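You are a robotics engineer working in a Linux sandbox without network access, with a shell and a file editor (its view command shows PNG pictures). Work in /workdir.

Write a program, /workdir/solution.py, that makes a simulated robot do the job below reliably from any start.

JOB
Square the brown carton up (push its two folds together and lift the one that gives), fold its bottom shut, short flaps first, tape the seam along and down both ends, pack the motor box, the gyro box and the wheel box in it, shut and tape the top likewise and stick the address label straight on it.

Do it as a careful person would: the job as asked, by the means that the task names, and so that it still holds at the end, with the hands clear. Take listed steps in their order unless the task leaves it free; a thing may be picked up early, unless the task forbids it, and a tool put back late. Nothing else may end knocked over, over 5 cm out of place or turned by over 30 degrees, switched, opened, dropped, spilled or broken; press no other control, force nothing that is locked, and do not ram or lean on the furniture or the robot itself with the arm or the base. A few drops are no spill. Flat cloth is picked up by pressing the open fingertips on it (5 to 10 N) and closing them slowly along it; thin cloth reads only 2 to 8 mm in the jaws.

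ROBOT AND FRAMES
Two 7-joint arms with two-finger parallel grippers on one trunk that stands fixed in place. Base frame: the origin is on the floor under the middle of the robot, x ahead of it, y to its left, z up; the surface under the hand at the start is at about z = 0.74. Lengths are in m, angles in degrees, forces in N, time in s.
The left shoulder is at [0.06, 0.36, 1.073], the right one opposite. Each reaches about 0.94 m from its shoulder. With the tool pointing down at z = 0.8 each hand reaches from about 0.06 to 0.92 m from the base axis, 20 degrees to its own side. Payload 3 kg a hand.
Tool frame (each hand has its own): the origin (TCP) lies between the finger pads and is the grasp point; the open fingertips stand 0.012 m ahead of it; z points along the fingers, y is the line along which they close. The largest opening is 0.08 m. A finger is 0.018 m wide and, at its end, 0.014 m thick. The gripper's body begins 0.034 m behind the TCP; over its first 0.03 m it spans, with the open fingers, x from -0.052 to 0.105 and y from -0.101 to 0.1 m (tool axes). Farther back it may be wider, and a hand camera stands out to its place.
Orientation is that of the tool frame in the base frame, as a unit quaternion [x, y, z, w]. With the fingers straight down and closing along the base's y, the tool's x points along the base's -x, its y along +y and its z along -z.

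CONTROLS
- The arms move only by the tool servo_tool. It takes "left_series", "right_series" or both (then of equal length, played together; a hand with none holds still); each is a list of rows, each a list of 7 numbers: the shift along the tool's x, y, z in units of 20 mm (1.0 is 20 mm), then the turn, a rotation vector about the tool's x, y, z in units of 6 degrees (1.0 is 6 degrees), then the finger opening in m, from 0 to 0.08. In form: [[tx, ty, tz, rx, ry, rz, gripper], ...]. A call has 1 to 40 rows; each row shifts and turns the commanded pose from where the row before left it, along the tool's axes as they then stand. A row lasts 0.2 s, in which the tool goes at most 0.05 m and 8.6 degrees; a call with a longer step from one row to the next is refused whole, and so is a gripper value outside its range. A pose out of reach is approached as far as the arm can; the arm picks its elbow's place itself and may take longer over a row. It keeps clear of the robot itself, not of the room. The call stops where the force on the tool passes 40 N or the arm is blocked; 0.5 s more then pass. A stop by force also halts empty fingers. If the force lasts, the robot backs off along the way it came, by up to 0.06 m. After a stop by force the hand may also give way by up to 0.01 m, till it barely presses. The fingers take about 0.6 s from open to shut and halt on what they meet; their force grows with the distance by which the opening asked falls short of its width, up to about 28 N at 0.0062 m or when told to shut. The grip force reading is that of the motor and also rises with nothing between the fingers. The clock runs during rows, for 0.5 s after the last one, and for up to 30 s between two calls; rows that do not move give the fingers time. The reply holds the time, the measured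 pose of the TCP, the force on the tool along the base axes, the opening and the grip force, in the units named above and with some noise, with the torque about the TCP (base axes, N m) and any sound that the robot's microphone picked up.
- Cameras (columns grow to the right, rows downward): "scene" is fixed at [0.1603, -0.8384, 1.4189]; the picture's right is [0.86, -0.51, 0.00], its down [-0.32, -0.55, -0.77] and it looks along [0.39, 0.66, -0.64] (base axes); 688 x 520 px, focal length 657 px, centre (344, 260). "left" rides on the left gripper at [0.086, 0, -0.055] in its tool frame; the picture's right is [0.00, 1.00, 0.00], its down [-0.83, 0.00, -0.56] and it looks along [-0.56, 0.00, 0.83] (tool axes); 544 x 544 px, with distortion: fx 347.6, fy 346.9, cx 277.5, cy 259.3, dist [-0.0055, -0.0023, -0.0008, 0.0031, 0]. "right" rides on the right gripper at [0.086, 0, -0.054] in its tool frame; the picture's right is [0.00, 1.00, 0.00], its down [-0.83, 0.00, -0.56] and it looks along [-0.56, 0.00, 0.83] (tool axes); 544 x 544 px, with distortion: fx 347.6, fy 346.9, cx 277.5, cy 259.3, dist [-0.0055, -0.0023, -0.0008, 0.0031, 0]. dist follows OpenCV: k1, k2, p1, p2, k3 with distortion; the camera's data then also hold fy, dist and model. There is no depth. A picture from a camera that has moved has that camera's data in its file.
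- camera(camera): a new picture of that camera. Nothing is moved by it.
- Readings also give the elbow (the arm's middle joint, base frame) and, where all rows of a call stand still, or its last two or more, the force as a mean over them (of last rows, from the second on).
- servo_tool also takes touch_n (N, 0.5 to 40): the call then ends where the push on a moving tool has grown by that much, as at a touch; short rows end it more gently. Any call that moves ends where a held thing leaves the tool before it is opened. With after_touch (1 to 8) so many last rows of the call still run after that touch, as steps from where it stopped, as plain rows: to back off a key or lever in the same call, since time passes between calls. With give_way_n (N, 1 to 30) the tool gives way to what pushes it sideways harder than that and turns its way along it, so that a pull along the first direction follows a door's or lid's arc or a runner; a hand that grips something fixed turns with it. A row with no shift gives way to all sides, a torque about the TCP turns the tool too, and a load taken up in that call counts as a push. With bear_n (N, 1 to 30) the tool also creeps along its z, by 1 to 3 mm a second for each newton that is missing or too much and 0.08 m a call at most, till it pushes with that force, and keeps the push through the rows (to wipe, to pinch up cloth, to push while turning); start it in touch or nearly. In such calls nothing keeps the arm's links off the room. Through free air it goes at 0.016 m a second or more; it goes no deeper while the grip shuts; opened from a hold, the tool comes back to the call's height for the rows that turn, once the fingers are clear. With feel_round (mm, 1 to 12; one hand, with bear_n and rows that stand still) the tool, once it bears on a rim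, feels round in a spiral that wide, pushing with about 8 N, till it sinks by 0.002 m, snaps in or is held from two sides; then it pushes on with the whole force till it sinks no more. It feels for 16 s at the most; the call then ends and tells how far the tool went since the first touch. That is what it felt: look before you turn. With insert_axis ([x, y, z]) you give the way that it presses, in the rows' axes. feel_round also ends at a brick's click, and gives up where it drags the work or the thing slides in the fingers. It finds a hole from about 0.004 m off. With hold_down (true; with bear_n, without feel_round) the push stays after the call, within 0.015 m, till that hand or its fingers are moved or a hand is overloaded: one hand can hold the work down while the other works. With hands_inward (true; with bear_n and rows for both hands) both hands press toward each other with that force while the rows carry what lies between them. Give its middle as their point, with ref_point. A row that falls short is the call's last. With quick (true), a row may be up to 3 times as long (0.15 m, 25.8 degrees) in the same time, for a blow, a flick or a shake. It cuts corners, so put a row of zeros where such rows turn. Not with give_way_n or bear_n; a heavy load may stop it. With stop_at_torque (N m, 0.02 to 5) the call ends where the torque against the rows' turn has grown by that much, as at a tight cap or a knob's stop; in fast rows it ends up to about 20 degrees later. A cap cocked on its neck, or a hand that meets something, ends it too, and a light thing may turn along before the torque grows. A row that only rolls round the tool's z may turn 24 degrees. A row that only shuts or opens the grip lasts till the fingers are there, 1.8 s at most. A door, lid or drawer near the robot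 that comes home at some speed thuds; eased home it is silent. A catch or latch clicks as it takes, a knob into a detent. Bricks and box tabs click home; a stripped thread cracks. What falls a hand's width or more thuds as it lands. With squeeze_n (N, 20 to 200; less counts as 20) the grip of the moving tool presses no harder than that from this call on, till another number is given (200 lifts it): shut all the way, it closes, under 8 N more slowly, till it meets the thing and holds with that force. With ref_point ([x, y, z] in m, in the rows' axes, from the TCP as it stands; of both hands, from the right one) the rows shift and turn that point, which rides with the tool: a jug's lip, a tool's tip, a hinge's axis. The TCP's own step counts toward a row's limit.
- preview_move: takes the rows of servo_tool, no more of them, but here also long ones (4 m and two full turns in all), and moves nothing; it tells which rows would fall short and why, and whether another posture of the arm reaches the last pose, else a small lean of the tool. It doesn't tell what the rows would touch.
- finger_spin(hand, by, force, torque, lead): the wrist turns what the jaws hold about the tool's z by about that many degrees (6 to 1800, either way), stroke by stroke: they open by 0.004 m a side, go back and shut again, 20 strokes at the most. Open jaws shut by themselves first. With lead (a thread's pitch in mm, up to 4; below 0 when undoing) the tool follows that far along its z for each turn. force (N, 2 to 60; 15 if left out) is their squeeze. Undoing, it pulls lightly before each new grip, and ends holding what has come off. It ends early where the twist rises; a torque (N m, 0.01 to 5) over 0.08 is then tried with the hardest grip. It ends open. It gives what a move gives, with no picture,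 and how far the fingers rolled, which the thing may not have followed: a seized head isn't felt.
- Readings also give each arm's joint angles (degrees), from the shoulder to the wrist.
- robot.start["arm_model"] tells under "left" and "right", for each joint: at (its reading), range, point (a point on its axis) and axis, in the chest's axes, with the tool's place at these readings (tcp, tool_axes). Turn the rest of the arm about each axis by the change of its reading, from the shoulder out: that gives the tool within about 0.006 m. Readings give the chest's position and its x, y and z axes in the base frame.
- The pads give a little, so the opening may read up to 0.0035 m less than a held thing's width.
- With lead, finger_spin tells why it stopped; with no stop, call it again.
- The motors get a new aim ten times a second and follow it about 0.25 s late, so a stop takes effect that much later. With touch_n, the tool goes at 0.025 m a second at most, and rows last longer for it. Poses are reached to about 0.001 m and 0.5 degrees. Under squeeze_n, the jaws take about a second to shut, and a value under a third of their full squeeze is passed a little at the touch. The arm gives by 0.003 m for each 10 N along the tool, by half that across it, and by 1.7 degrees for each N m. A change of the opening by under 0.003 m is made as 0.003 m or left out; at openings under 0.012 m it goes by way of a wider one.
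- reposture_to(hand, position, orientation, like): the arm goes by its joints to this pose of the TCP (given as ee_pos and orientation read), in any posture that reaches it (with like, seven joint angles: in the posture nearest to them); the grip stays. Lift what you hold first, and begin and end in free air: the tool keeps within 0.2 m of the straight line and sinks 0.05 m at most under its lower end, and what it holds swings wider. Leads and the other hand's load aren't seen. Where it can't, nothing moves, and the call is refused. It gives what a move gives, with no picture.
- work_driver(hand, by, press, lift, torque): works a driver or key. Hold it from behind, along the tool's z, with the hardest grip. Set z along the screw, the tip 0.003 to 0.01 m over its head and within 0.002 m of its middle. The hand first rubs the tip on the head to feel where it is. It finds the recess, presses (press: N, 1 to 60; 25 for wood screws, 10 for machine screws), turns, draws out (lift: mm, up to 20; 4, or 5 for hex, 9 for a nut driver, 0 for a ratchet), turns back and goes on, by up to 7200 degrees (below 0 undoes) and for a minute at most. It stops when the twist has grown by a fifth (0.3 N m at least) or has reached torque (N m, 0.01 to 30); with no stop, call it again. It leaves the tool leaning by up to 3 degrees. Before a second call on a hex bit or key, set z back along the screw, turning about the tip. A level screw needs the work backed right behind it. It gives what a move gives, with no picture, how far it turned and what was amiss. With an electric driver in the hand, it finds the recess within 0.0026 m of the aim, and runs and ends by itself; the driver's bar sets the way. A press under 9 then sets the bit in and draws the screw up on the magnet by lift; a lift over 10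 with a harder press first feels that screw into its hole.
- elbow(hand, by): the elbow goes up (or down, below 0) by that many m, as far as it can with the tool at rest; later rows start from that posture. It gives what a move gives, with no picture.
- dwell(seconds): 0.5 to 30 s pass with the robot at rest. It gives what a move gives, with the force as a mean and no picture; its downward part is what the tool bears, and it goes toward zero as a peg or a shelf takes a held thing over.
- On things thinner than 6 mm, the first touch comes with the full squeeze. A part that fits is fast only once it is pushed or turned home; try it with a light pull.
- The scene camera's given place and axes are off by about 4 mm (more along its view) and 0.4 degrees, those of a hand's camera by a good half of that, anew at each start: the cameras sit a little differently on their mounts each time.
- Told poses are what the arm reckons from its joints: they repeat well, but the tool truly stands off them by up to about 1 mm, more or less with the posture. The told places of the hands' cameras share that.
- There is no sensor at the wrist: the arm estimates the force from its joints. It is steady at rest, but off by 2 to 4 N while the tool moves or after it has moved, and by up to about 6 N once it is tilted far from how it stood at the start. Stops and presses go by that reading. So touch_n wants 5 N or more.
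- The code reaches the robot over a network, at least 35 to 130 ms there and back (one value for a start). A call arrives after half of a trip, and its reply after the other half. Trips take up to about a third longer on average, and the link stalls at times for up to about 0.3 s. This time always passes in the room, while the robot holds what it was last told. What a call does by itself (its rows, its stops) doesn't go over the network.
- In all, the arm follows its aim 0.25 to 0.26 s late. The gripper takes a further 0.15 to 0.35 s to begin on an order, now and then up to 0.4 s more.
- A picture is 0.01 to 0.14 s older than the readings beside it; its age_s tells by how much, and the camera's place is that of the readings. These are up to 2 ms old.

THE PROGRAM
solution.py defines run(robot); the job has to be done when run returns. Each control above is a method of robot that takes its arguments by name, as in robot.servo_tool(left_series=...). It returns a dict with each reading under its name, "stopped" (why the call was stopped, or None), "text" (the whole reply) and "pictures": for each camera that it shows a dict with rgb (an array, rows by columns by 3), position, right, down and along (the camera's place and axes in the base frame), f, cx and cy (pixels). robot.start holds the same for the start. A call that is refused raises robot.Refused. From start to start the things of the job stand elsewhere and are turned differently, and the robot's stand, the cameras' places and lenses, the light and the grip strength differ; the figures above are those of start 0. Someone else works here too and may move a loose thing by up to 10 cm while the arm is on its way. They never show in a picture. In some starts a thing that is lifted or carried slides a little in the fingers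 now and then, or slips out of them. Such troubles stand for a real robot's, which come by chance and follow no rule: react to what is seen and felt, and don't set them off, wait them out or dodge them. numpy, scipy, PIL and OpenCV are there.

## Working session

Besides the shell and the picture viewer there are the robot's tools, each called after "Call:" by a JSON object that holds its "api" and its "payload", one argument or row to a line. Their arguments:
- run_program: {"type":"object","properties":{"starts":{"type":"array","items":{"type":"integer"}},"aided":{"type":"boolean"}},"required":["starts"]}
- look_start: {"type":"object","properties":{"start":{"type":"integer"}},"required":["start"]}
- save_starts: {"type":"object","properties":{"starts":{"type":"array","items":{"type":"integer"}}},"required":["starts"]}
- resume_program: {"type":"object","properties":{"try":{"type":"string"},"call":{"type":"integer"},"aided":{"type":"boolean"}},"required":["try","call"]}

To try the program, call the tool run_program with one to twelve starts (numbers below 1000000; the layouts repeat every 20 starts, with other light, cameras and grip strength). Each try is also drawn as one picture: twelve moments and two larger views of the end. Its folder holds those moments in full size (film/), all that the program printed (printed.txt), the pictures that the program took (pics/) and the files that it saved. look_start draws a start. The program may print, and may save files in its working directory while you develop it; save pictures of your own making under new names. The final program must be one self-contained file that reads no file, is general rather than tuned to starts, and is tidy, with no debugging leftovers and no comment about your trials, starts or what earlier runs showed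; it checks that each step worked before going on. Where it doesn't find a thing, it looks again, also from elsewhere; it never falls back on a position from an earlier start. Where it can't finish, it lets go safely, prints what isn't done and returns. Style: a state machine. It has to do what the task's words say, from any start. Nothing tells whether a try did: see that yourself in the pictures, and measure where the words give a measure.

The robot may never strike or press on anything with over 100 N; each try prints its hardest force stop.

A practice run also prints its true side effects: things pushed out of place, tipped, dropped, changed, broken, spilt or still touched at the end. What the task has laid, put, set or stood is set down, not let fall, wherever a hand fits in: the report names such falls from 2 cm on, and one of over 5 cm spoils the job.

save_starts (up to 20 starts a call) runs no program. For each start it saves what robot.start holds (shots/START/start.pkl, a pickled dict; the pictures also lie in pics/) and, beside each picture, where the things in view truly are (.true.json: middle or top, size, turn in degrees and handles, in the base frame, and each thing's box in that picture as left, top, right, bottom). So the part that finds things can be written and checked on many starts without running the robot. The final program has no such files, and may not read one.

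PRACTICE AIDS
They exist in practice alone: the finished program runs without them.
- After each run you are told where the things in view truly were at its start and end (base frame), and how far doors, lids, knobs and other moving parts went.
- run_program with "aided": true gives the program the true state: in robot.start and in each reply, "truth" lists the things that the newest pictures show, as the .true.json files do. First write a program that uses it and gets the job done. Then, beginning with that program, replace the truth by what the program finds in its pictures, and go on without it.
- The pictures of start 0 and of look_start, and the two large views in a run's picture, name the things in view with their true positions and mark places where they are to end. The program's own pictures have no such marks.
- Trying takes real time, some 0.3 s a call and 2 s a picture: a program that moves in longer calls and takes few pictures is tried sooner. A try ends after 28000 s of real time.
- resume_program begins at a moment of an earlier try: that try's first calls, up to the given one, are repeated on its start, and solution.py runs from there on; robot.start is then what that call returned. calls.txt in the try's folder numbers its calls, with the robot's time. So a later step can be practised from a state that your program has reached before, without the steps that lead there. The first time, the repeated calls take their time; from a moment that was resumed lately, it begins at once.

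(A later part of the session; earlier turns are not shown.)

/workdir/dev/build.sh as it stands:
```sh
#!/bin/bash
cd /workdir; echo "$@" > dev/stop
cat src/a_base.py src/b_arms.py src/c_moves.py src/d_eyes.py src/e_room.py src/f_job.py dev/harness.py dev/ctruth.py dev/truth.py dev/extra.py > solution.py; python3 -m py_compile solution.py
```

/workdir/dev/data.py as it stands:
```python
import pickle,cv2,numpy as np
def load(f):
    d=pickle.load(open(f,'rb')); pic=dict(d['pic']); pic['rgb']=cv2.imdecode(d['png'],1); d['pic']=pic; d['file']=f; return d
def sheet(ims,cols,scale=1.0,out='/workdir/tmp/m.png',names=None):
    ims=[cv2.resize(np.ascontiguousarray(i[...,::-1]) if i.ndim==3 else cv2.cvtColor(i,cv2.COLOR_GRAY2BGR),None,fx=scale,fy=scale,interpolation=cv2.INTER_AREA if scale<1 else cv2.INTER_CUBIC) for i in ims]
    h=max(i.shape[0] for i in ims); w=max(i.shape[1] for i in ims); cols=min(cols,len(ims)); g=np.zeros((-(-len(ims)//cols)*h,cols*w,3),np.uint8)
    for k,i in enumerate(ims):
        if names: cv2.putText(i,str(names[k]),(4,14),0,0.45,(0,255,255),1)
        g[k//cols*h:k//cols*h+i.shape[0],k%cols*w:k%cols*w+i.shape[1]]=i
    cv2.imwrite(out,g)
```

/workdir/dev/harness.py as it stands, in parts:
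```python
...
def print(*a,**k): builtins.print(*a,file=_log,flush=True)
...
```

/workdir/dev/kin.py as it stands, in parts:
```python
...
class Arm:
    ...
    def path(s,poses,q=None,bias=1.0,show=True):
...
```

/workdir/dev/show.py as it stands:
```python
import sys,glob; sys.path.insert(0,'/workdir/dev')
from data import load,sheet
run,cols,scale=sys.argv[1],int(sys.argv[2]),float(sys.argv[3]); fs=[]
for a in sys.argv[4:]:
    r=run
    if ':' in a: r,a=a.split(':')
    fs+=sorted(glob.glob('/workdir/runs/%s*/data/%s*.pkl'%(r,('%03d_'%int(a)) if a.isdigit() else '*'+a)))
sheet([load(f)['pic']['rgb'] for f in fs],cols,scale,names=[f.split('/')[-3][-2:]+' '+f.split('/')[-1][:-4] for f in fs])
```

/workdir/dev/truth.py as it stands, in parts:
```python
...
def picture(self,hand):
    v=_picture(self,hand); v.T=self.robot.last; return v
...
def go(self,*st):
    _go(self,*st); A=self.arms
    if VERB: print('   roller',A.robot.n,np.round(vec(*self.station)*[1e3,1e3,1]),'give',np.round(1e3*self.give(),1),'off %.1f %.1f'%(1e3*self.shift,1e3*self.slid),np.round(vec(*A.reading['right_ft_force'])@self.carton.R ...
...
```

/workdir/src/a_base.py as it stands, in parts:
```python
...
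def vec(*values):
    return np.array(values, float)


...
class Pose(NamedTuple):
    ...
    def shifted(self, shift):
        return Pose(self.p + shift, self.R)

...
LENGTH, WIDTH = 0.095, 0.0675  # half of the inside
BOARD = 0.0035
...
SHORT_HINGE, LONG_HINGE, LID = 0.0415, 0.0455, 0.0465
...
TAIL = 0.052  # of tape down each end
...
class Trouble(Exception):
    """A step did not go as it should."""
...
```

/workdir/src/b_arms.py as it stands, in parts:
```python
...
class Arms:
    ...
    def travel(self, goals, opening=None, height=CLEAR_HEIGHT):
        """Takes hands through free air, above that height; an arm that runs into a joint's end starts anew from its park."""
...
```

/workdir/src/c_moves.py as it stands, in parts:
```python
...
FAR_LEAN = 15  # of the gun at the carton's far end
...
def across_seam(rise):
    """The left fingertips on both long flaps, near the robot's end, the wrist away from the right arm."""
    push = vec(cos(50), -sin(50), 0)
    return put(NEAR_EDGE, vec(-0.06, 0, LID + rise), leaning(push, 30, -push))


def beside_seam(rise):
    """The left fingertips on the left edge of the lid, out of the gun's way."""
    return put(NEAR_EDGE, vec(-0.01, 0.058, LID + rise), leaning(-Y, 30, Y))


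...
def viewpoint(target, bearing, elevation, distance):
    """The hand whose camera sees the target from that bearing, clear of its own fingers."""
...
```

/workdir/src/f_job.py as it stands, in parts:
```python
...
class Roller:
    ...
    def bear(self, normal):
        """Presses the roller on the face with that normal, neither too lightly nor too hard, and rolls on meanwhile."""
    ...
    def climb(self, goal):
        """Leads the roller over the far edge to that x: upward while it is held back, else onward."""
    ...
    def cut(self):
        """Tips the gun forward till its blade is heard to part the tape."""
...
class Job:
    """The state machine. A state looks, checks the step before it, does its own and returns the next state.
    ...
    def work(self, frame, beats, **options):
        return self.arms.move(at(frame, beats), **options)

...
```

View /workdir/tmp/m.png

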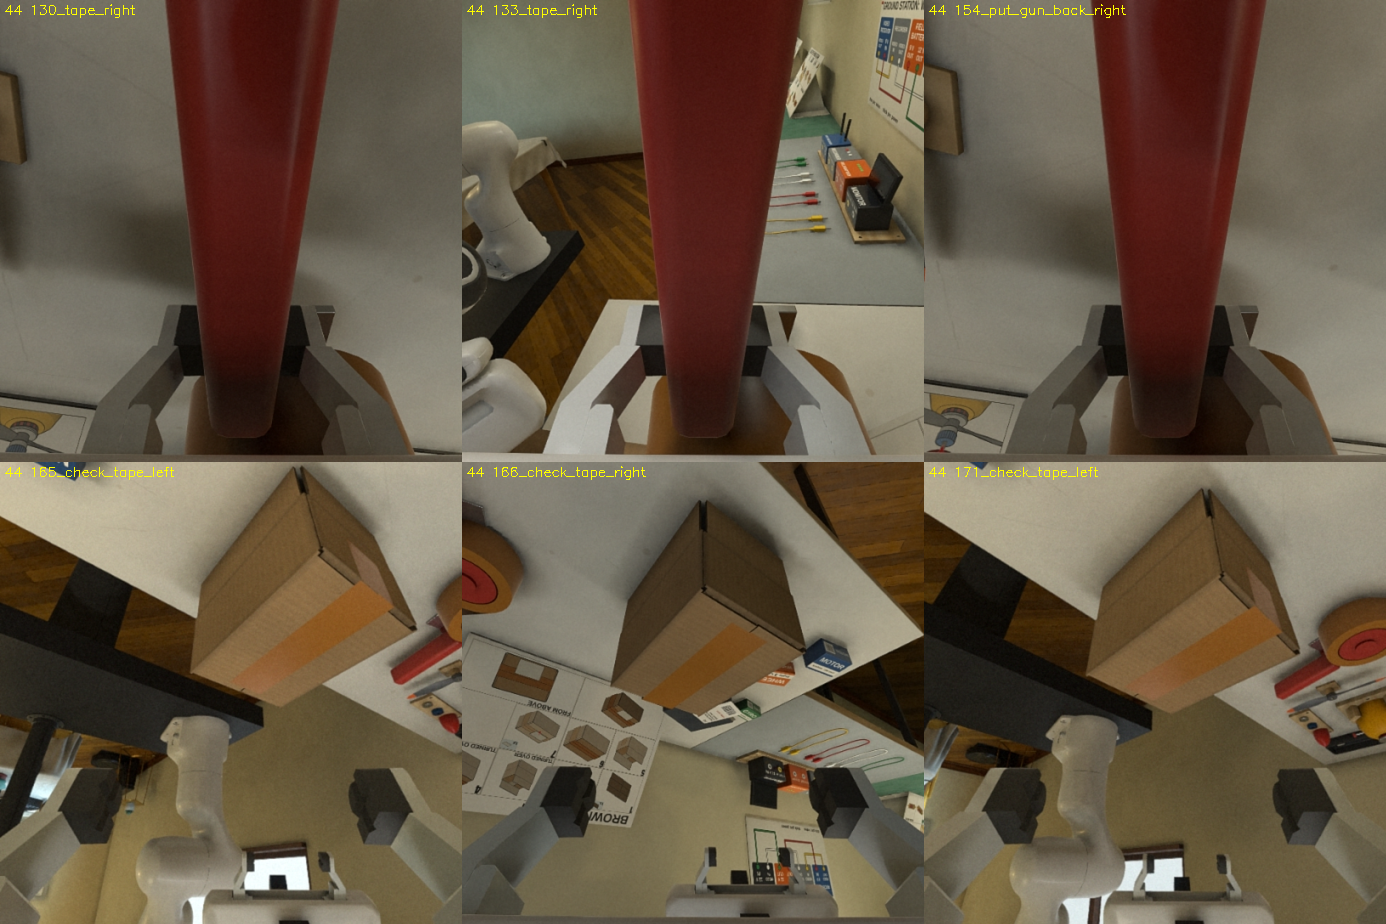

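```bash
cd /workdir; cat > dev/extra.py <<'EOF'
def roll_tape_on(self, roller):
    carton, end, top = self.carton, LENGTH + BOARD, LID
    roller.go((end + 0.025, top - TAIL - 0.006, FAR_LEAN), (end + 0.005, top - TAIL, FAR_LEAN))
    roller.bear(X)
    roller.go((end + 0.005, top - 0.003, FAR_LEAN), (end + 0.005, top + 0.013, FAR_LEAN))
    roller.climb(end - 0.009)
    roller.go((end - 0.013, top + 0.0065, FAR_LEAN))
    roller.bear(Z)
    roller.go((end - 0.075, top + 0.0065, FAR_LEAN))
    self.work(carton, [{LEFT: across_seam(0.05)}], step=0.015)
    way = [across_seam(0.05).shifted(0.1 * Y), beside_seam(0.04).shifted(0.04 * Y), beside_seam(0.01)]
    self.work(carton, [{LEFT: pose} for pose in way], opening=0.08)
    self.work(carton, [{LEFT: beside_seam(-0.009)}], step=0.005)
    def shot():
        self.picture(LEFT)
    for st in ((-0.03, top + 0.007, -10), (-0.052,top+0.0062,-24), (-end + 0.025, top + 0.0055, -38), (-end + 0.019, top + 0.0055, -42), (-end + 0.012, top + 0.0055, -46),
               (-end + 0.007, top + 0.0055, -48), (-end + 0.002, top + 0.0055, -50), (-end - 0.007, top + 0.009, -55), (-end - 0.013, top + 0.002, -55),
              (-end - 0.011, top - 0.006, -55), (-end - 0.006, top - 0.012, -55)):
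        roller.go(st); shot()
    print([ (k,v) for k,v in self.robot.last.items() if 'tape' in k])
    roller.bear(-X)
    roller.go((-end - 0.006, top - TAIL + 0.004, -55)); shot()
    roller.cut()
Job.roll_tape_on=roll_tape_on
EOF
dev/build.sh turn_over trouble
```

```text
(no output)
```

Call:
{"api": "resume_program", "payload": {
  "try": "065_start44",
  "call": 129,
  "aided": true
}}

```text
start 44: the program ran to its end; ended at 372 s after 67 calls; force stops 0; side effects: none; picture: runs/068_start44/film.png
truly, at the start (base frame, m): brown carton middle [0.567, -0.225, 0.742], turned 3.0 degrees; motor box middle [0.533, 0.113, 0.758], turned 100.0 degrees; brown carton inside top [0.569, -0.264, 0.811], turned 3.0 degrees; gyro box middle [0.774, 0.15, 0.753], turned 80.0 degrees; wheel box middle [0.549, -0.044, 0.755], turned -82.0 degrees; address label middle [0.743, 0.022, 0.815], turned -113.0 degrees; label feeder middle [0.778, 0.007, 0.777], turned -113.0 degrees; brown carton left bottom flap middle [0.543, -0.302, 0.748], turned to 0.0 degrees (shut 90.0, open 0.0); brown carton front bottom flap middle [0.571, -0.304, 0.742], turned to 0.0 degrees (shut 90.0, open 0.0); red tape gun middle [0.667, -0.449, 0.769], turned 15.0 degrees; brown carton left wall middle [0.539, -0.226, 0.748], turned to 2.0 degrees (shut 90.0, open 0.0); brown carton back bottom flap middle [0.706, -0.297, 0.75], turned to 0.0 degrees (shut 90.0, open 0.0); new propeller middle [0.599, -0.61, 0.765], turned 0.0 degrees; brown carton left top flap middle [0.535, -0.151, 0.748], turned to 0.0 degrees (shut 90.0, open 0.0); brown carton back wall middle [0.701, -0.218, 0.75], turned to 178.0 degrees (shut 90.0, open 0.0); brown carton front top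 flap middle [0.563, -0.146, 0.742], turned to 0.0 degrees (shut 90.0, open 0.0)
truly, at the end (base frame, m): brown carton middle [0.555, -0.1, 0.853], turned -179.0 degrees; motor box middle [0.533, 0.113, 0.758], turned 100.0 degrees; brown carton inside top [0.556, -0.169, 0.892], turned -179.0 degrees; gyro box middle [0.774, 0.15, 0.753], turned 80.0 degrees; wheel box middle [0.629, 0.065, 0.755], turned -67.0 degrees; address label middle [0.743, 0.022, 0.815], turned -113.0 degrees; brown carton front bottom flap middle [0.556, -0.134, 0.897], turned to 90.5 degrees (shut 90.0, open 0.0); brown carton right bottom flap middle [0.494, -0.17, 0.892], turned to 92.4 degrees (shut 90.0, open 0.0); brown carton left bottom flap middle [0.619, -0.169, 0.892], turned to 92.1 degrees (shut 90.0, open 0.0); brown carton back bottom flap middle [0.557, -0.204, 0.897], turned to 90.3 degrees (shut 90.0, open 0.0); brown carton right wall middle [0.46, -0.17, 0.853], turned to 90.4 degrees (shut 90.0, open 0.0); brown carton back wall middle [0.558, -0.239, 0.853], turned to 89.6 degrees (shut 90.0, open 0.0); brown carton left wall middle [0.653, -0.169, 0.853], turned to 90.4 degrees (shut 90.0, open 0.0); brown carton front top flap middle [0.555, -0.1, 0.774], turned to 0.5 degrees (shut 90.0, open 0.0); brown carton right top flap middle [0.46, -0.17, 0.778], turned to 0.0 degrees (shut 90.0, open 0.0); brown carton left top flap middle [0.653, -0.169, 0.778], turned to -0.0 degrees (shut 90.0, open 0.0)
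truly, parts that move: brown carton left bottom flap turns from 90 (shut) to 0 (open) degrees: 0 at the start, 0 to 92.1 on the way, 92.1 at the end; brown carton front bottom flap turns from 90 (shut) to 0 (open) degrees: 0 at the start, 0 to 90.5 on the way, 90.5 at the end; brown carton left wall turns from 90 (shut) to 0 (open) degrees: 2 at the start, 2 to 90.4 on the way, 90.4 at the end; brown carton back bottom flap turns from 90 (shut) to 0 (open) degrees: 0 at the start, 0 to 90.5 on the way, 90.3 at the end; brown carton left top flap turns from 90 (shut) to 0 (open) degrees: 0 at the start, 0 to 0 on the way, -0 at the end; brown carton back wall turns from 90 (shut) to 0 (open) degrees: 178 at the start, 89.6 to 178 on the way, 89.6 at the end; brown carton front top flap turns from 90 (shut) to 0 (open) degrees: 0 at the start, -0.5 to 0.5 on the way, 0.5 at the end; brown carton right bottom flap turns from 90 (shut) to 0 (open) degrees: 92.4 at the start, 92.4 to 92.4 on the way, 92.4 at the end
```

```bash
cd /workdir; cat runs/068_start44/log.txt | cut -c1-200 | sed -n 12,70p; python3 dev/show.py 068_start44 4 0.7 tape_left
```

```text
   SOUND 142 ['rip, rip']
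   roller 142 [24. 53. 15.] give [-2.7  0.4  3.9] off 2.2 0.0 [1. 2. 6.] 0.022
   SOUND 146 ['rip, rip']
   roller 146 [-30.  54. -10.] give [ 0.  -0.2  3.7] off 2.2 0.0 [2. 2. 9.] 0.022
   SOUND 148 ['rip']
   roller 148 [-52.  53. -24.] give [ 3.1 -1.1  4.5] off 2.2 0.0 [1. 2. 8.] 0.022
   SOUND 150 ['rip']
   roller 150 [-74.  52. -38.] give [ 3.4 -1.5  5. ] off 2.2 0.0 [0. 1. 6.] 0.022
   roller 152 [-80.  52. -42.] give [ 3.2 -0.4  4.9] off 2.2 0.0 [2. 0. 7.] 0.022
   roller 154 [-87.  52. -46.] give [ 2.7 -1.1  5.3] off 2.2 0.0 [3. 2. 5.] 0.022
   roller 156 [-92.  52. -48.] give [ 2.3 -0.7  5. ] off 2.2 0.0 [-0.  2.  5.] 0.022
   roller 158 [-96.  52. -50.] give [ 1.9 -0.7  5.1] off 2.2 0.0 [0. 2. 4.] 0.022
   roller 160 [-106.   56.  -55.] give [-2.1 -1.3 -0.7] off 2.2 0.0 [-0.  2. -1.] 0.022
   roller 162 [-112.   48.  -55.] give [-1.1 -0.   0.5] off 2.2 0.0 [ 0.  1. -1.] 0.022
   roller 164 [-110.   40.  -55.] give [-3.3  0.8 -1.8] off 2.2 0.0 [-2.  2. -1.] 0.022
   roller 166 [-105.   34.  -55.] give [-6.8  1.9 -4.1] off 2.2 0.0 [-5.  3. -2.] 0.022
[('red tape gun', {'name': 'red tape gun', 'centre': [0.364, -0.203, 1.008], 'size': [0.307, 0.125, 0.058], 'yaw': 10.0, 'tilt': 90, 'foot_top_z': [0.865, 1.151], 'handles': [[0.28, -0.218, 1.051]]})]
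   roller 168 [-105.   -1.  -55.] give [-6.9  1.7 -3.5] off 2.2 0.0 [-5.  4. -2.] 0.022
   SOUND 170 ['snap']
   roller 170 [-105.   -5.  -47.] give [-6.9  0.3 -3.3] off 2.2 0.0 [-5.  3. -4.] 0.022
   roller shift 2.2 slid 0.0 gap 22.0
   roller 171 [-95. 126.   0.] give [-0.4  0.   0.4] off 2.2 0.0 [-0.  2. -4.] 0.022
== put_gun_back call 173 t=343
== check_tape call 181 t=361
   184 carton at 0.557 -0.170 1 flaps 90 90 90 90 (92 92 90 90) err  -0.0  -0.9   0.0 sh 90.4 q0.95
   187 taped False
   190 taped False
   193 taped False
check_tape: the tape does not hold the seam from end to end
  196 t=372  l[0.648 -0.030 1.082] F[-1 0 1] g79.9 j4=69| r[0.432 -0.294 1.082] F[1 2 -1] g79.9 j4=159|  bbf=90.3 fbf=90.5 lbf=92.1 lw=90.4 rbf=92.4 | C [0.555, -0.1, 0.853] yaw -179.0 tilt 90
      l [  20   34   11   69   15   83 -108] elbow [0.28 0.26 1.29]
      r [ -1 -40   6 159  25  47 -56] elbow [-0.08 -0.35  1.37]
end 196 371.6 not done: ['tape the bottom', 'pack the motor box', 'pack the gyro box', 'pack the wheel box', 'fold the top shut', 'tape the top', 'stick the label on']
```

View /workdir/tmp/m.png

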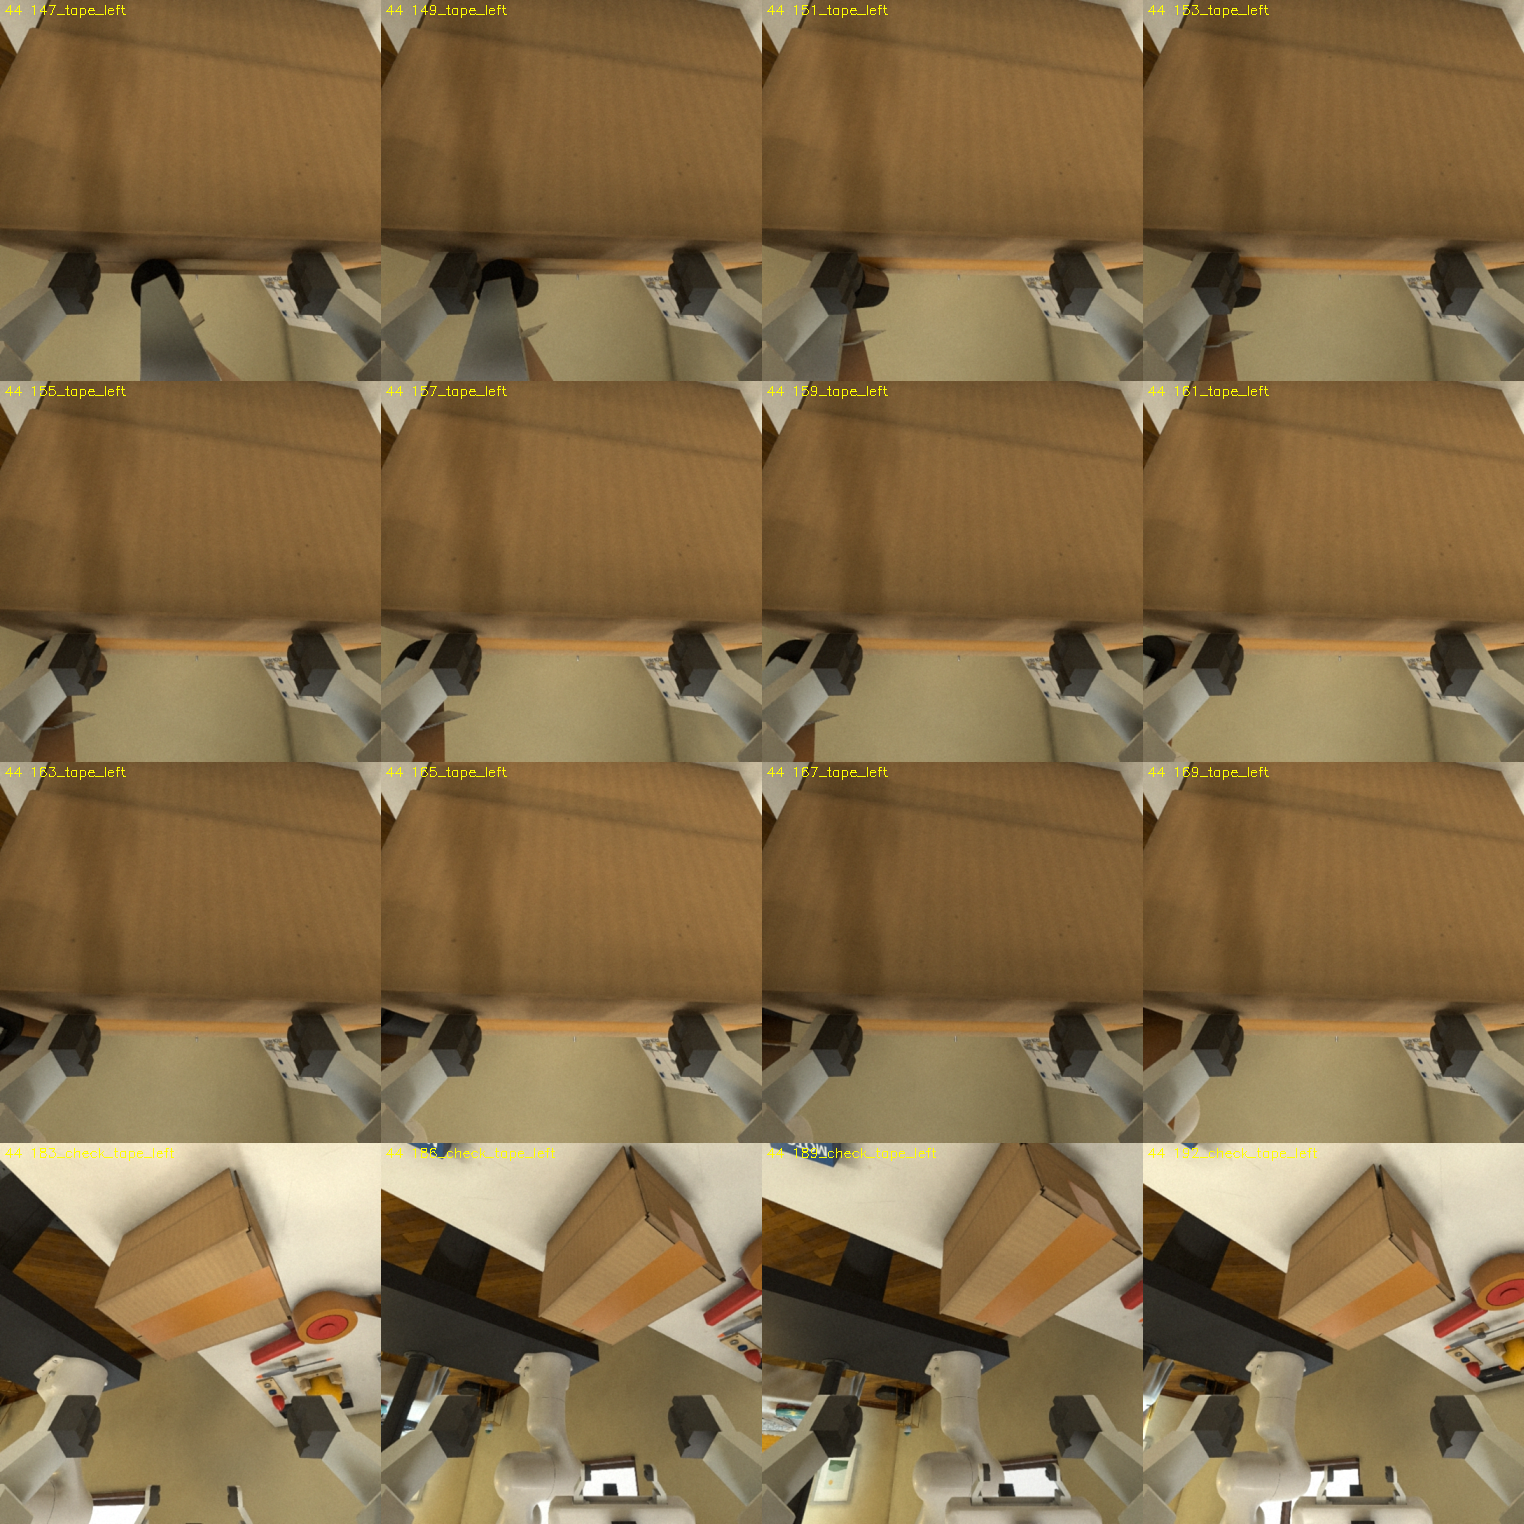

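```bash
cd /workdir; cat > dev/extra.py <<'EOF'
def roll_tape_on(self, roller):
    carton, end, top = self.carton, LENGTH + BOARD, LID
    roller.go((end + 0.025, top - TAIL - 0.006, FAR_LEAN), (end + 0.005, top - TAIL, FAR_LEAN))
    roller.bear(X)
    roller.go((end + 0.005, top - 0.003, FAR_LEAN), (end + 0.005, top + 0.013, FAR_LEAN))
    roller.climb(end - 0.009)
    roller.go((end - 0.013, top + 0.0065, FAR_LEAN))
    roller.bear(Z)
    roller.go((end - 0.075, top + 0.0065, FAR_LEAN))
    self.work(carton, [{LEFT: across_seam(0.05)}], step=0.015)
    way = [across_seam(0.05).shifted(0.1 * Y), beside_seam(0.04).shifted(0.04 * Y), beside_seam(0.01)]
    self.work(carton, [{LEFT: pose} for pose in way], opening=0.08)
    self.work(carton, [{LEFT: beside_seam(-0.009)}], step=0.005)
    def shot():
        self.picture(LEFT)
    for st in ((0.02, top + 0.009, 10), (-0.01, top + 0.009, 0), (-0.012,top+0.0098,0), (-0.04, top + 0.0098, 0), (-0.042, top + 0.0065, 0), (-0.07, top + 0.0065, -10),(-0.095, top + 0.0065, -25),
               (-end - 0.004, top + 0.005, -40), (-end - 0.007, top + 0.0, -55), (-end - 0.006, top - 0.012, -60),(-end - 0.006, top - 0.03, -60),(-end - 0.006, top - 0.05, -60)):
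        roller.go(st); shot()
    roller.cut()
Job.roll_tape_on=roll_tape_on
EOF
dev/build.sh turn_over trouble
```

```text
(no output)
```

Call:
{"api": "resume_program", "payload": {
  "try": "065_start44",
  "call": 129
}}

```text
start 44: the program ran to its end; ended at 348 s after 51 calls; force stops 0; side effects: parcel front bottom is still touched; parcel gun is still touched; picture: runs/069_start44/film.png
truly, at the start (base frame, m): brown carton middle [0.567, -0.225, 0.742], turned 3.0 degrees; motor box middle [0.533, 0.113, 0.758], turned 100.0 degrees; brown carton inside top [0.569, -0.264, 0.811], turned 3.0 degrees; gyro box middle [0.774, 0.15, 0.753], turned 80.0 degrees; wheel box middle [0.549, -0.044, 0.755], turned -82.0 degrees; address label middle [0.743, 0.022, 0.815], turned -113.0 degrees; label feeder middle [0.778, 0.007, 0.777], turned -113.0 degrees; brown carton left bottom flap middle [0.543, -0.302, 0.748], turned to 0.0 degrees (shut 90.0, open 0.0); brown carton front bottom flap middle [0.571, -0.304, 0.742], turned to 0.0 degrees (shut 90.0, open 0.0); red tape gun middle [0.667, -0.449, 0.769], turned 15.0 degrees; brown carton left wall middle [0.539, -0.226, 0.748], turned to 2.0 degrees (shut 90.0, open 0.0); brown carton back bottom flap middle [0.706, -0.297, 0.75], turned to 0.0 degrees (shut 90.0, open 0.0); new propeller middle [0.599, -0.61, 0.765], turned 0.0 degrees; brown carton left top flap middle [0.535, -0.151, 0.748], turned to 0.0 degrees (shut 90.0, open 0.0); brown carton back wall middle [0.701, -0.218, 0.75], turned to 178.0 degrees (shut 90.0, open 0.0); brown carton front top flap middle [0.563, -0.146, 0.742], turned to 0.0 degrees (shut 90.0, open 0.0)
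truly, at the end (base frame, m): brown carton middle [0.554, -0.101, 0.853], turned -180.0 degrees; motor box middle [0.533, 0.113, 0.758], turned 100.0 degrees; brown carton inside top [0.554, -0.17, 0.892], turned -180.0 degrees; gyro box middle [0.774, 0.15, 0.753], turned 80.0 degrees; wheel box middle [0.629, 0.065, 0.755], turned -67.0 degrees; address label middle [0.743, 0.022, 0.815], turned -113.0 degrees; brown carton front bottom flap middle [0.554, -0.135, 0.897], turned to 90.5 degrees (shut 90.0, open 0.0); brown carton right bottom flap middle [0.492, -0.17, 0.892], turned to 92.6 degrees (shut 90.0, open 0.0); red tape gun middle [0.616, -0.33, 1.122], turned -87.0 degrees; brown carton back bottom flap middle [0.555, -0.205, 0.897], turned to 90.5 degrees (shut 90.0, open 0.0); brown carton right wall middle [0.458, -0.171, 0.853], turned to 90.3 degrees (shut 90.0, open 0.0); brown carton back wall middle [0.555, -0.24, 0.853], turned to 89.7 degrees (shut 90.0, open 0.0); brown carton left wall middle [0.651, -0.17, 0.853], turned to 90.3 degrees (shut 90.0, open 0.0); brown carton front top flap middle [0.554, -0.101, 0.774], turned to 0.1 degrees (shut 90.0, open 0.0); brown carton right top flap middle [0.458, -0.171, 0.778], turned to 0.0 degrees (shut 90.0, open 0.0); brown carton back top flap middle [0.555, -0.239, 0.774], turned to 1.2 degrees (shut 90.0, open 0.0)
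truly, parts that move: brown carton left bottom flap turns from 90 (shut) to 0 (open) degrees: 0 at the start, 0 to 0 on the way, 0 at the end; brown carton front bottom flap turns from 90 (shut) to 0 (open) degrees: 0 at the start, 0 to 90.5 on the way, 90.5 at the end; brown carton left wall turns from 90 (shut) to 0 (open) degrees: 2 at the start, 2 to 90.4 on the way, 90.3 at the end; brown carton back bottom flap turns from 90 (shut) to 0 (open) degrees: 0 at the start, 0 to 90.6 on the way, 90.5 at the end; brown carton left top flap turns from 90 (shut) to 0 (open) degrees: 0 at the start, 0 to 0 on the way, 0 at the end; brown carton back wall turns from 90 (shut) to 0 (open) degrees: 178 at the start, 89.6 to 178 on the way, 89.7 at the end; brown carton front top flap turns from 90 (shut) to 0 (open) degrees: 0 at the start, 0 to 0.3 on the way, 0.1 at the end; brown carton right bottom flap turns from 90 (shut) to 0 (open) degrees: 92.4 at the start, 92.4 to 92.6 on the way, 92.6 at the end
```

```bash
cd /workdir; cat runs/069_start44/log.txt | cut -c1-200 | sed -n 12,70p; python3 dev/show.py 069_start44 2 1 check_tape_left check_tape_right; python3 - <<'EOF'
import cv2
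im=cv2.imread('/workdir/tmp/m.png'); print(im.shape)
EOF
```

```text
   SOUND 142 ['rip, rip']
   roller 142 [24. 53. 15.] give [-3.6  0.4  4. ] off 2.2 0.0 [1. 2. 6.] 0.022
   roller 146 [20. 56. 10.] give [-2.6 -0.1  1.7] off 2.2 0.0 [-0.  1.  2.] 0.022
   SOUND 148 ['rip']
   roller 148 [-10.  56.   0.] give [-2.4  0.3  1.6] off 2.2 0.0 [2. 2. 4.] 0.022
   roller 150 [-12.  56.   0.] give [-2.1 -0.4  0.7] off 2.2 0.0 [1. 2. 1.] 0.022
   SOUND 152 ['rip']
   roller 152 [-40.  56.   0.] give [-2.2 -0.   1. ] off 2.2 0.0 [-0.  3. -1.] 0.022
   roller 154 [-42.  53.   0.] give [-0.7 -0.3  4.1] off 2.2 0.0 [ 1.  2. 11.] 0.022
   SOUND 156 ['rip']
   roller 156 [-70.  53. -10.] give [2.5 0.4 4. ] off 2.2 0.0 [ 2.  2. 12.] 0.022
   roller 158 [-95.  53. -25.] give [ 3.9 -1.2  4.3] off 2.2 0.0 [1. 0. 8.] 0.022
   roller 160 [-103.   52.  -40.] give [ 5.  -0.8  5.7] off 2.2 0.0 [-0.  3.  8.] 0.022
   roller 162 [-106.   46.  -55.] give [4.1 0.2 9. ] off 2.2 0.0 [ 0.  2. 10.] 0.022
   roller 164 [-105.   34.  -60.] give [ 6.3  0.2 11. ] off 2.2 0.0 [2. 3. 8.] 0.023
   roller 166 [-105.   16.  -60.] give [ 7.   0.7 12.9] off 2.2 0.0 [-1.  3.  9.] 0.025
   roller 168 [-105.   -4.  -60.] give [ 7.8  0.4 13.9] off 2.2 0.0 [-1.  2.  9.] 0.0274
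   SOUND 170 ['rip']
   roller 170 [-105.   -8.  -52.] give [10.3  0.1 14.5] off 2.2 0.0 [-0.  2. 10.] 0.0284
   roller 171 [-105.   -9.  -48.] give [11.   0.2 13.8] off 2.2 0.0 [-0.  2. 12.] 0.0292
   SOUND 172 ['rip']
   roller 172 [-105.  -11.  -44.] give [13.7  0.2 14.5] off 2.2 0.0 [-1.  2. 14.] 0.0299
   roller 173 [-105.  -12.  -40.] give [14.5  0.3 14.5] off 2.2 0.0 [-0.  1. 13.] 0.0308
   SOUND 174 ['rip']
   roller 174 [-105.  -14.  -36.] give [16.7 -0.1 15. ] off 2.2 0.0 [-2.  2. 17.] 0.0315
   roller 175 [-105.  -16.  -32.] give [17.9 -0.3 14.4] off 2.2 0.0 [-1.  1. 18.] 0.0328
   roller shift 2.2 slid 0.0 gap 32.8
   SOUND 176 ['rip, rip']
   roller 176 [-95. 126.   0.] give [0.  0.  0.2] off 2.2 0.0 [ 0.  1. -3.] 0.022
   SOUND 177 ['snap']
tape: the tape was not cut
  180 t=348  l[0.536 -0.120 0.914] F[-2 1 17] g79.9 j4=116| r[0.598 -0.333 1.174] F[-2 2 -2] g22.0 j4=106| snap 
      l [  0  36  45 116 -12  14 -36] elbow [0.3  0.3  1.29]
      r [-27  16   7 106  72 114  55] elbow [ 0.21 -0.43  1.36]
end 180 348.1 not done: ['tape the bottom', 'pack the motor box', 'pack the gyro box', 'pack the wheel box', 'fold the top shut', 'tape the top', 'stick the label on']
(1524, 1524, 3)Traceback (most recent call last):
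  File "/workdir/dev/show.py", line 8, in <module>
    sheet([load(f)['pic']['rgb'] for f in fs],cols,scale,names=[f.split('/')[-3][-2:]+' '+f.split('/')[-1][:-4] for f in fs])
    ~~~~~^^^^^^^^^^^^^^^^^^^^^^^^^^^^^^^^^^^^^^^^^^^^^^^^^^^^^^^^^^^^^^^^^^^^^^^^^^^^^^^^^^^^^^^^^^^^^^^^^^^^^^^^^^^^^^^^^^^^
  File "/workdir/dev/data.py", line 6, in sheet
    h=max(i.shape[0] for i in ims); w=max(i.shape[1] for i in ims); cols=min(cols,len(ims)); g=np.zeros((-(-len(ims)//cols)*h,cols*w,3),np.uint8)
ValueError: max() iterable argument is empty
```

```bash
cd /workdir; ls runs/069_start44/film runs/069_start44/data | head -60 | tr '\n' ' '; python3 dev/show.py 069_start44 4 0.7 tape_left
```

```text
runs/069_start44/data: 130_tape_right.pkl 133_tape_right.pkl 147_tape_left.pkl 149_tape_left.pkl 151_tape_left.pkl 153_tape_left.pkl 155_tape_left.pkl 157_tape_left.pkl 159_tape_left.pkl 161_tape_left.pkl 163_tape_left.pkl 165_tape_left.pkl 167_tape_left.pkl 169_tape_left.pkl  runs/069_start44/film: 00_285s.png 01_285s.png 02_302s.png 03_302s.png 04_318s.png 05_318s.png 06_336s.png 07_336s.png 08_348s.png 09_348s.png 10_348s.png 11_348s.png 
```

View /workdir/runs/069_start44/film.png

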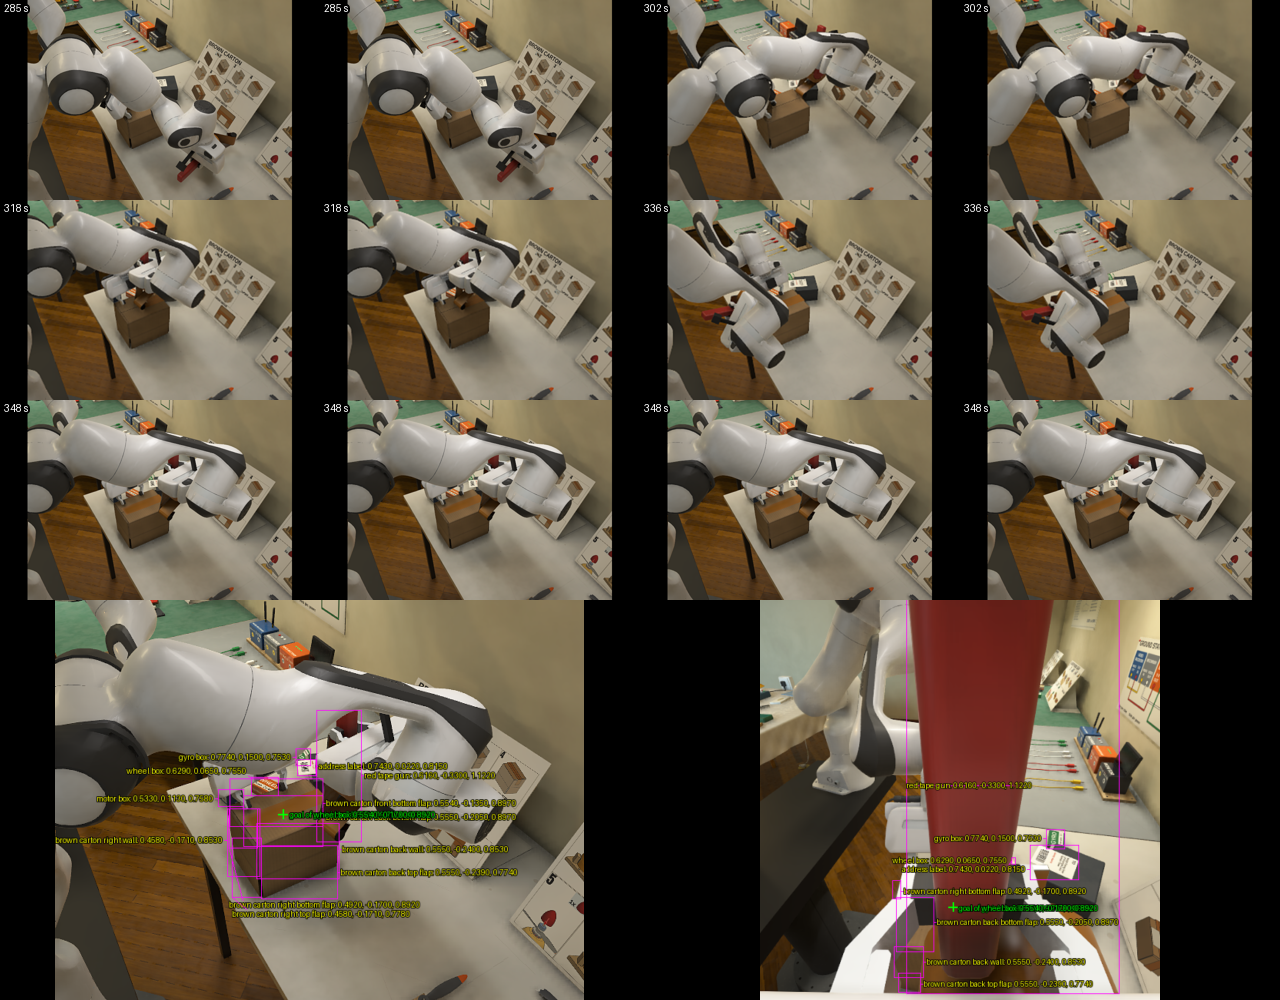

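```bash
cd /workdir; cat > dev/extra.py <<'EOF'
def roll_tape_on(self, roller):
    carton, end, top = self.carton, LENGTH + BOARD, LID
    roller.go((end + 0.025, top - TAIL - 0.006, FAR_LEAN), (end + 0.005, top - TAIL, FAR_LEAN))
    roller.bear(X)
    roller.go((end + 0.005, top - 0.003, FAR_LEAN), (end + 0.005, top + 0.013, FAR_LEAN))
    roller.climb(end - 0.009)
    roller.go((end - 0.013, top + 0.0065, FAR_LEAN))
    roller.bear(Z)
    roller.go((end - 0.075, top + 0.0065, FAR_LEAN))
    self.work(carton, [{LEFT: across_seam(0.05)}], step=0.015)
    way = [across_seam(0.05).shifted(0.1 * Y), beside_seam(0.04).shifted(0.04 * Y), beside_seam(0.01)]
    self.work(carton, [{LEFT: pose} for pose in way], opening=0.08)
    self.work(carton, [{LEFT: beside_seam(-0.009)}], step=0.005)
    roller.go((-0.03, top + 0.007, -10), (-end + 0.025, top + 0.0055, -38))
    self.work(carton, [{LEFT: beside_seam(0.03).shifted(0.05*Y)}], step=0.015)
    self.arms.travel({LEFT: viewpoint(carton(vec(-end,0,top-0.005)), carton.yaw+108, 28, 0.2)},height=0.9)
    def shot():
        self.picture(LEFT)
    shot()
    for st in ((-end + 0.012, top + 0.0055, -46),
               (-end + 0.002, top + 0.0055, -50), (-end - 0.007, top + 0.009, -55), (-end - 0.013, top + 0.002, -55),
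              (-end - 0.011, top - 0.006, -55), (-end - 0.008, top - 0.012, -55), (-end - 0.008, top - 0.03, -55),(-end - 0.008, top - 0.05, -55),(-end - 0.03, top - 0.05, -55),(-end - 0.05, top - 0.02, -55),(-end - 0.05, top + 0.03, -55)):
        roller.go(st); shot()
    raise Trouble('x')
Job.roll_tape_on=roll_tape_on
EOF
dev/build.sh turn_over trouble
```

```text
(no output)
```

Call:
{"api": "resume_program", "payload": {
  "try": "065_start44",
  "call": 129
}}

```text
start 44: the program ran to its end; ended at 346 s after 47 calls; force stops 0; side effects: parcel gun is still touched; picture: runs/070_start44/film.png
truly, at the start (base frame, m): brown carton middle [0.567, -0.225, 0.742], turned 3.0 degrees; motor box middle [0.533, 0.113, 0.758], turned 100.0 degrees; brown carton inside top [0.569, -0.264, 0.811], turned 3.0 degrees; gyro box middle [0.774, 0.15, 0.753], turned 80.0 degrees; wheel box middle [0.549, -0.044, 0.755], turned -82.0 degrees; address label middle [0.743, 0.022, 0.815], turned -113.0 degrees; label feeder middle [0.778, 0.007, 0.777], turned -113.0 degrees; brown carton left bottom flap middle [0.543, -0.302, 0.748], turned to 0.0 degrees (shut 90.0, open 0.0); brown carton front bottom flap middle [0.571, -0.304, 0.742], turned to 0.0 degrees (shut 90.0, open 0.0); red tape gun middle [0.667, -0.449, 0.769], turned 15.0 degrees; brown carton left wall middle [0.539, -0.226, 0.748], turned to 2.0 degrees (shut 90.0, open 0.0); brown carton back bottom flap middle [0.706, -0.297, 0.75], turned to 0.0 degrees (shut 90.0, open 0.0); new propeller middle [0.599, -0.61, 0.765], turned 0.0 degrees; brown carton left top flap middle [0.535, -0.151, 0.748], turned to 0.0 degrees (shut 90.0, open 0.0); brown carton back wall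 middle [0.701, -0.218, 0.75], turned to 178.0 degrees (shut 90.0, open 0.0); brown carton front top flap middle [0.563, -0.146, 0.742], turned to 0.0 degrees (shut 90.0, open 0.0)
truly, at the end (base frame, m): brown carton middle [0.56, -0.1, 0.853], turned -178.0 degrees; motor box middle [0.533, 0.113, 0.758], turned 100.0 degrees; brown carton inside top [0.562, -0.169, 0.892], turned -178.0 degrees; gyro box middle [0.774, 0.15, 0.753], turned 80.0 degrees; wheel box middle [0.629, 0.065, 0.755], turned -67.0 degrees; address label middle [0.743, 0.022, 0.815], turned -113.0 degrees; red tape gun middle [0.659, -0.329, 1.121], turned -165.0 degrees; brown carton right bottom flap middle [0.5, -0.171, 0.892], turned to 92.1 degrees (shut 90.0, open 0.0); brown carton right wall middle [0.465, -0.172, 0.853], turned to 90.4 degrees (shut 90.0, open 0.0); brown carton front bottom flap middle [0.561, -0.134, 0.897], turned to 90.5 degrees (shut 90.0, open 0.0); brown carton back bottom flap middle [0.564, -0.204, 0.897], turned to 90.5 degrees (shut 90.0, open 0.0); brown carton right top flap middle [0.465, -0.172, 0.778], turned to 0.0 degrees (shut 90.0, open 0.0); brown carton left bottom flap middle [0.625, -0.168, 0.892], turned to 92.2 degrees (shut 90.0, open 0.0); brown carton back wall middle [0.565, -0.239, 0.853], turned to 89.6 degrees (shut 90.0, open 0.0); brown carton front top flap middle [0.56, -0.101, 0.774], turned to 1.2 degrees (shut 90.0, open 0.0); brown carton left wall middle [0.659, -0.167, 0.853], turned to 90.4 degrees (shut 90.0, open 0.0)
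truly, parts that move: brown carton left bottom flap turns from 90 (shut) to 0 (open) degrees: 0 at the start, 0 to 92.2 on the way, 92.2 at the end; brown carton front bottom flap turns from 90 (shut) to 0 (open) degrees: 0 at the start, 0 to 90.5 on the way, 90.5 at the end; brown carton left wall turns from 90 (shut) to 0 (open) degrees: 2 at the start, 2 to 90.4 on the way, 90.4 at the end; brown carton back bottom flap turns from 90 (shut) to 0 (open) degrees: 0 at the start, 0 to 90.5 on the way, 90.5 at the end; brown carton left top flap turns from 90 (shut) to 0 (open) degrees: 0 at the start, 0 to 0 on the way, 0 at the end; brown carton back wall turns from 90 (shut) to 0 (open) degrees: 178 at the start, 89.6 to 178 on the way, 89.6 at the end; brown carton front top flap turns from 90 (shut) to 0 (open) degrees: 0 at the start, 0 to 2.6 on the way, 1.2 at the end; brown carton right bottom flap turns from 90 (shut) to 0 (open) degrees: 92.4 at the start, 92.1 to 92.4 on the way, 92.1 at the end
```

```bash
cd /workdir; cat runs/070_start44/log.txt | cut -c1-200 | sed -n 12,70p; cat > tmp/crop.py <<'EOF'
import sys,glob; sys.path.insert(0,'/workdir/dev')
from data import load,sheet
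import numpy as np
run,cols,scale,x0,y0,x1,y1=sys.argv[1],int(sys.argv[2]),float(sys.argv[3]),*map(int,sys.argv[4:8]); fs=[]
for a in sys.argv[8:]: fs+=sorted(glob.glob('/workdir/runs/%s*/data/%s*.pkl'%(run,('%03d_'%int(a)) if a.isdigit() else '*'+a)))
sheet([np.ascontiguousarray(load(f)['pic']['rgb'][::-1,::-1][y0:y1,x0:x1]) for f in fs],cols,scale,names=[f.split('/')[-1][:3] for f in fs])
EOF
python3 tmp/crop.py 070_start44 4 1.0 100 130 460 490 tape_left
```

```text
   SOUND 142 ['rip, rip']
   roller 142 [24. 53. 15.] give [-3.3  0.1  3.8] off 2.1 0.0 [1. 1. 5.] 0.022
   SOUND 146 ['rip, rip, rip']
   roller 146 [-74.  52. -38.] give [ 3.3 -1.6  5.2] off 2.1 0.0 [1. 4. 7.] 0.022
   roller 150 [-87.  52. -46.] give [ 3.2 -0.7  5.1] off 2.1 0.0 [2. 2. 7.] 0.022
   roller 152 [-96.  52. -50.] give [ 3.3 -0.4  5.2] off 2.1 0.0 [1. 1. 5.] 0.022
   roller 154 [-106.   56.  -55.] give [-1. -1. -0.] off 2.1 0.0 [ 0.  2. -2.] 0.022
   roller 156 [-112.   48.  -55.] give [-0.7 -0.7 -0.3] off 2.1 0.0 [ 0.  2. -2.] 0.022
   roller 158 [-110.   40.  -55.] give [-1.1 -1.  -0.3] off 2.1 0.0 [ 2.  2. -2.] 0.022
   roller 160 [-107.   34.  -55.] give [-1.3 -0.7 -1. ] off 2.1 0.0 [ 1.  3. -1.] 0.022
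   roller 162 [-107.   16.  -55.] give [-1.1 -1.  -0.1] off 2.1 0.0 [ 0.  3. -2.] 0.022
   roller 164 [-107.   -4.  -55.] give [-1.2 -1.2 -0.6] off 2.1 0.0 [ 0.  3. -2.] 0.022
   roller 166 [-128.   -4.  -55.] give [-1.3 -1.1 -0.8] off 2.1 0.0 [-0.  2. -2.] 0.022
   roller 168 [-149.   26.  -55.] give [-1.6 -0.8 -0.6] off 2.1 0.0 [ 2.  1. -3.] 0.022
   roller 170 [-149.   76.  -55.] give [-1.9 -0.9 -0.9] off 2.1 0.0 [-0.  2. -2.] 0.022
   roller shift 2.1 slid 0.0 gap 22.0
   SOUND 172 ['snap']
   roller 172 [-95. 126.   0.] give [-0.4 -1.2 -0.4] off 2.1 0.0 [-0.  2. -0.] 0.022
tape: x
  176 t=346  l[0.423 -0.121 0.994] F[-1 1 -2] g79.9 j4=137| r[0.642 -0.332 1.174] F[-2 1 -2] g22.0 j4=96| 
      l [  4  11  48 137  -1   0 -12] elbow [0.17 0.29 1.37]
      r [-30  23  14  96  72 111  59] elbow [ 0.24 -0.44  1.33]
end 176 345.7 not done: ['tape the bottom', 'pack the motor box', 'pack the gyro box', 'pack the wheel box', 'fold the top shut', 'tape the top', 'stick the label on']
```

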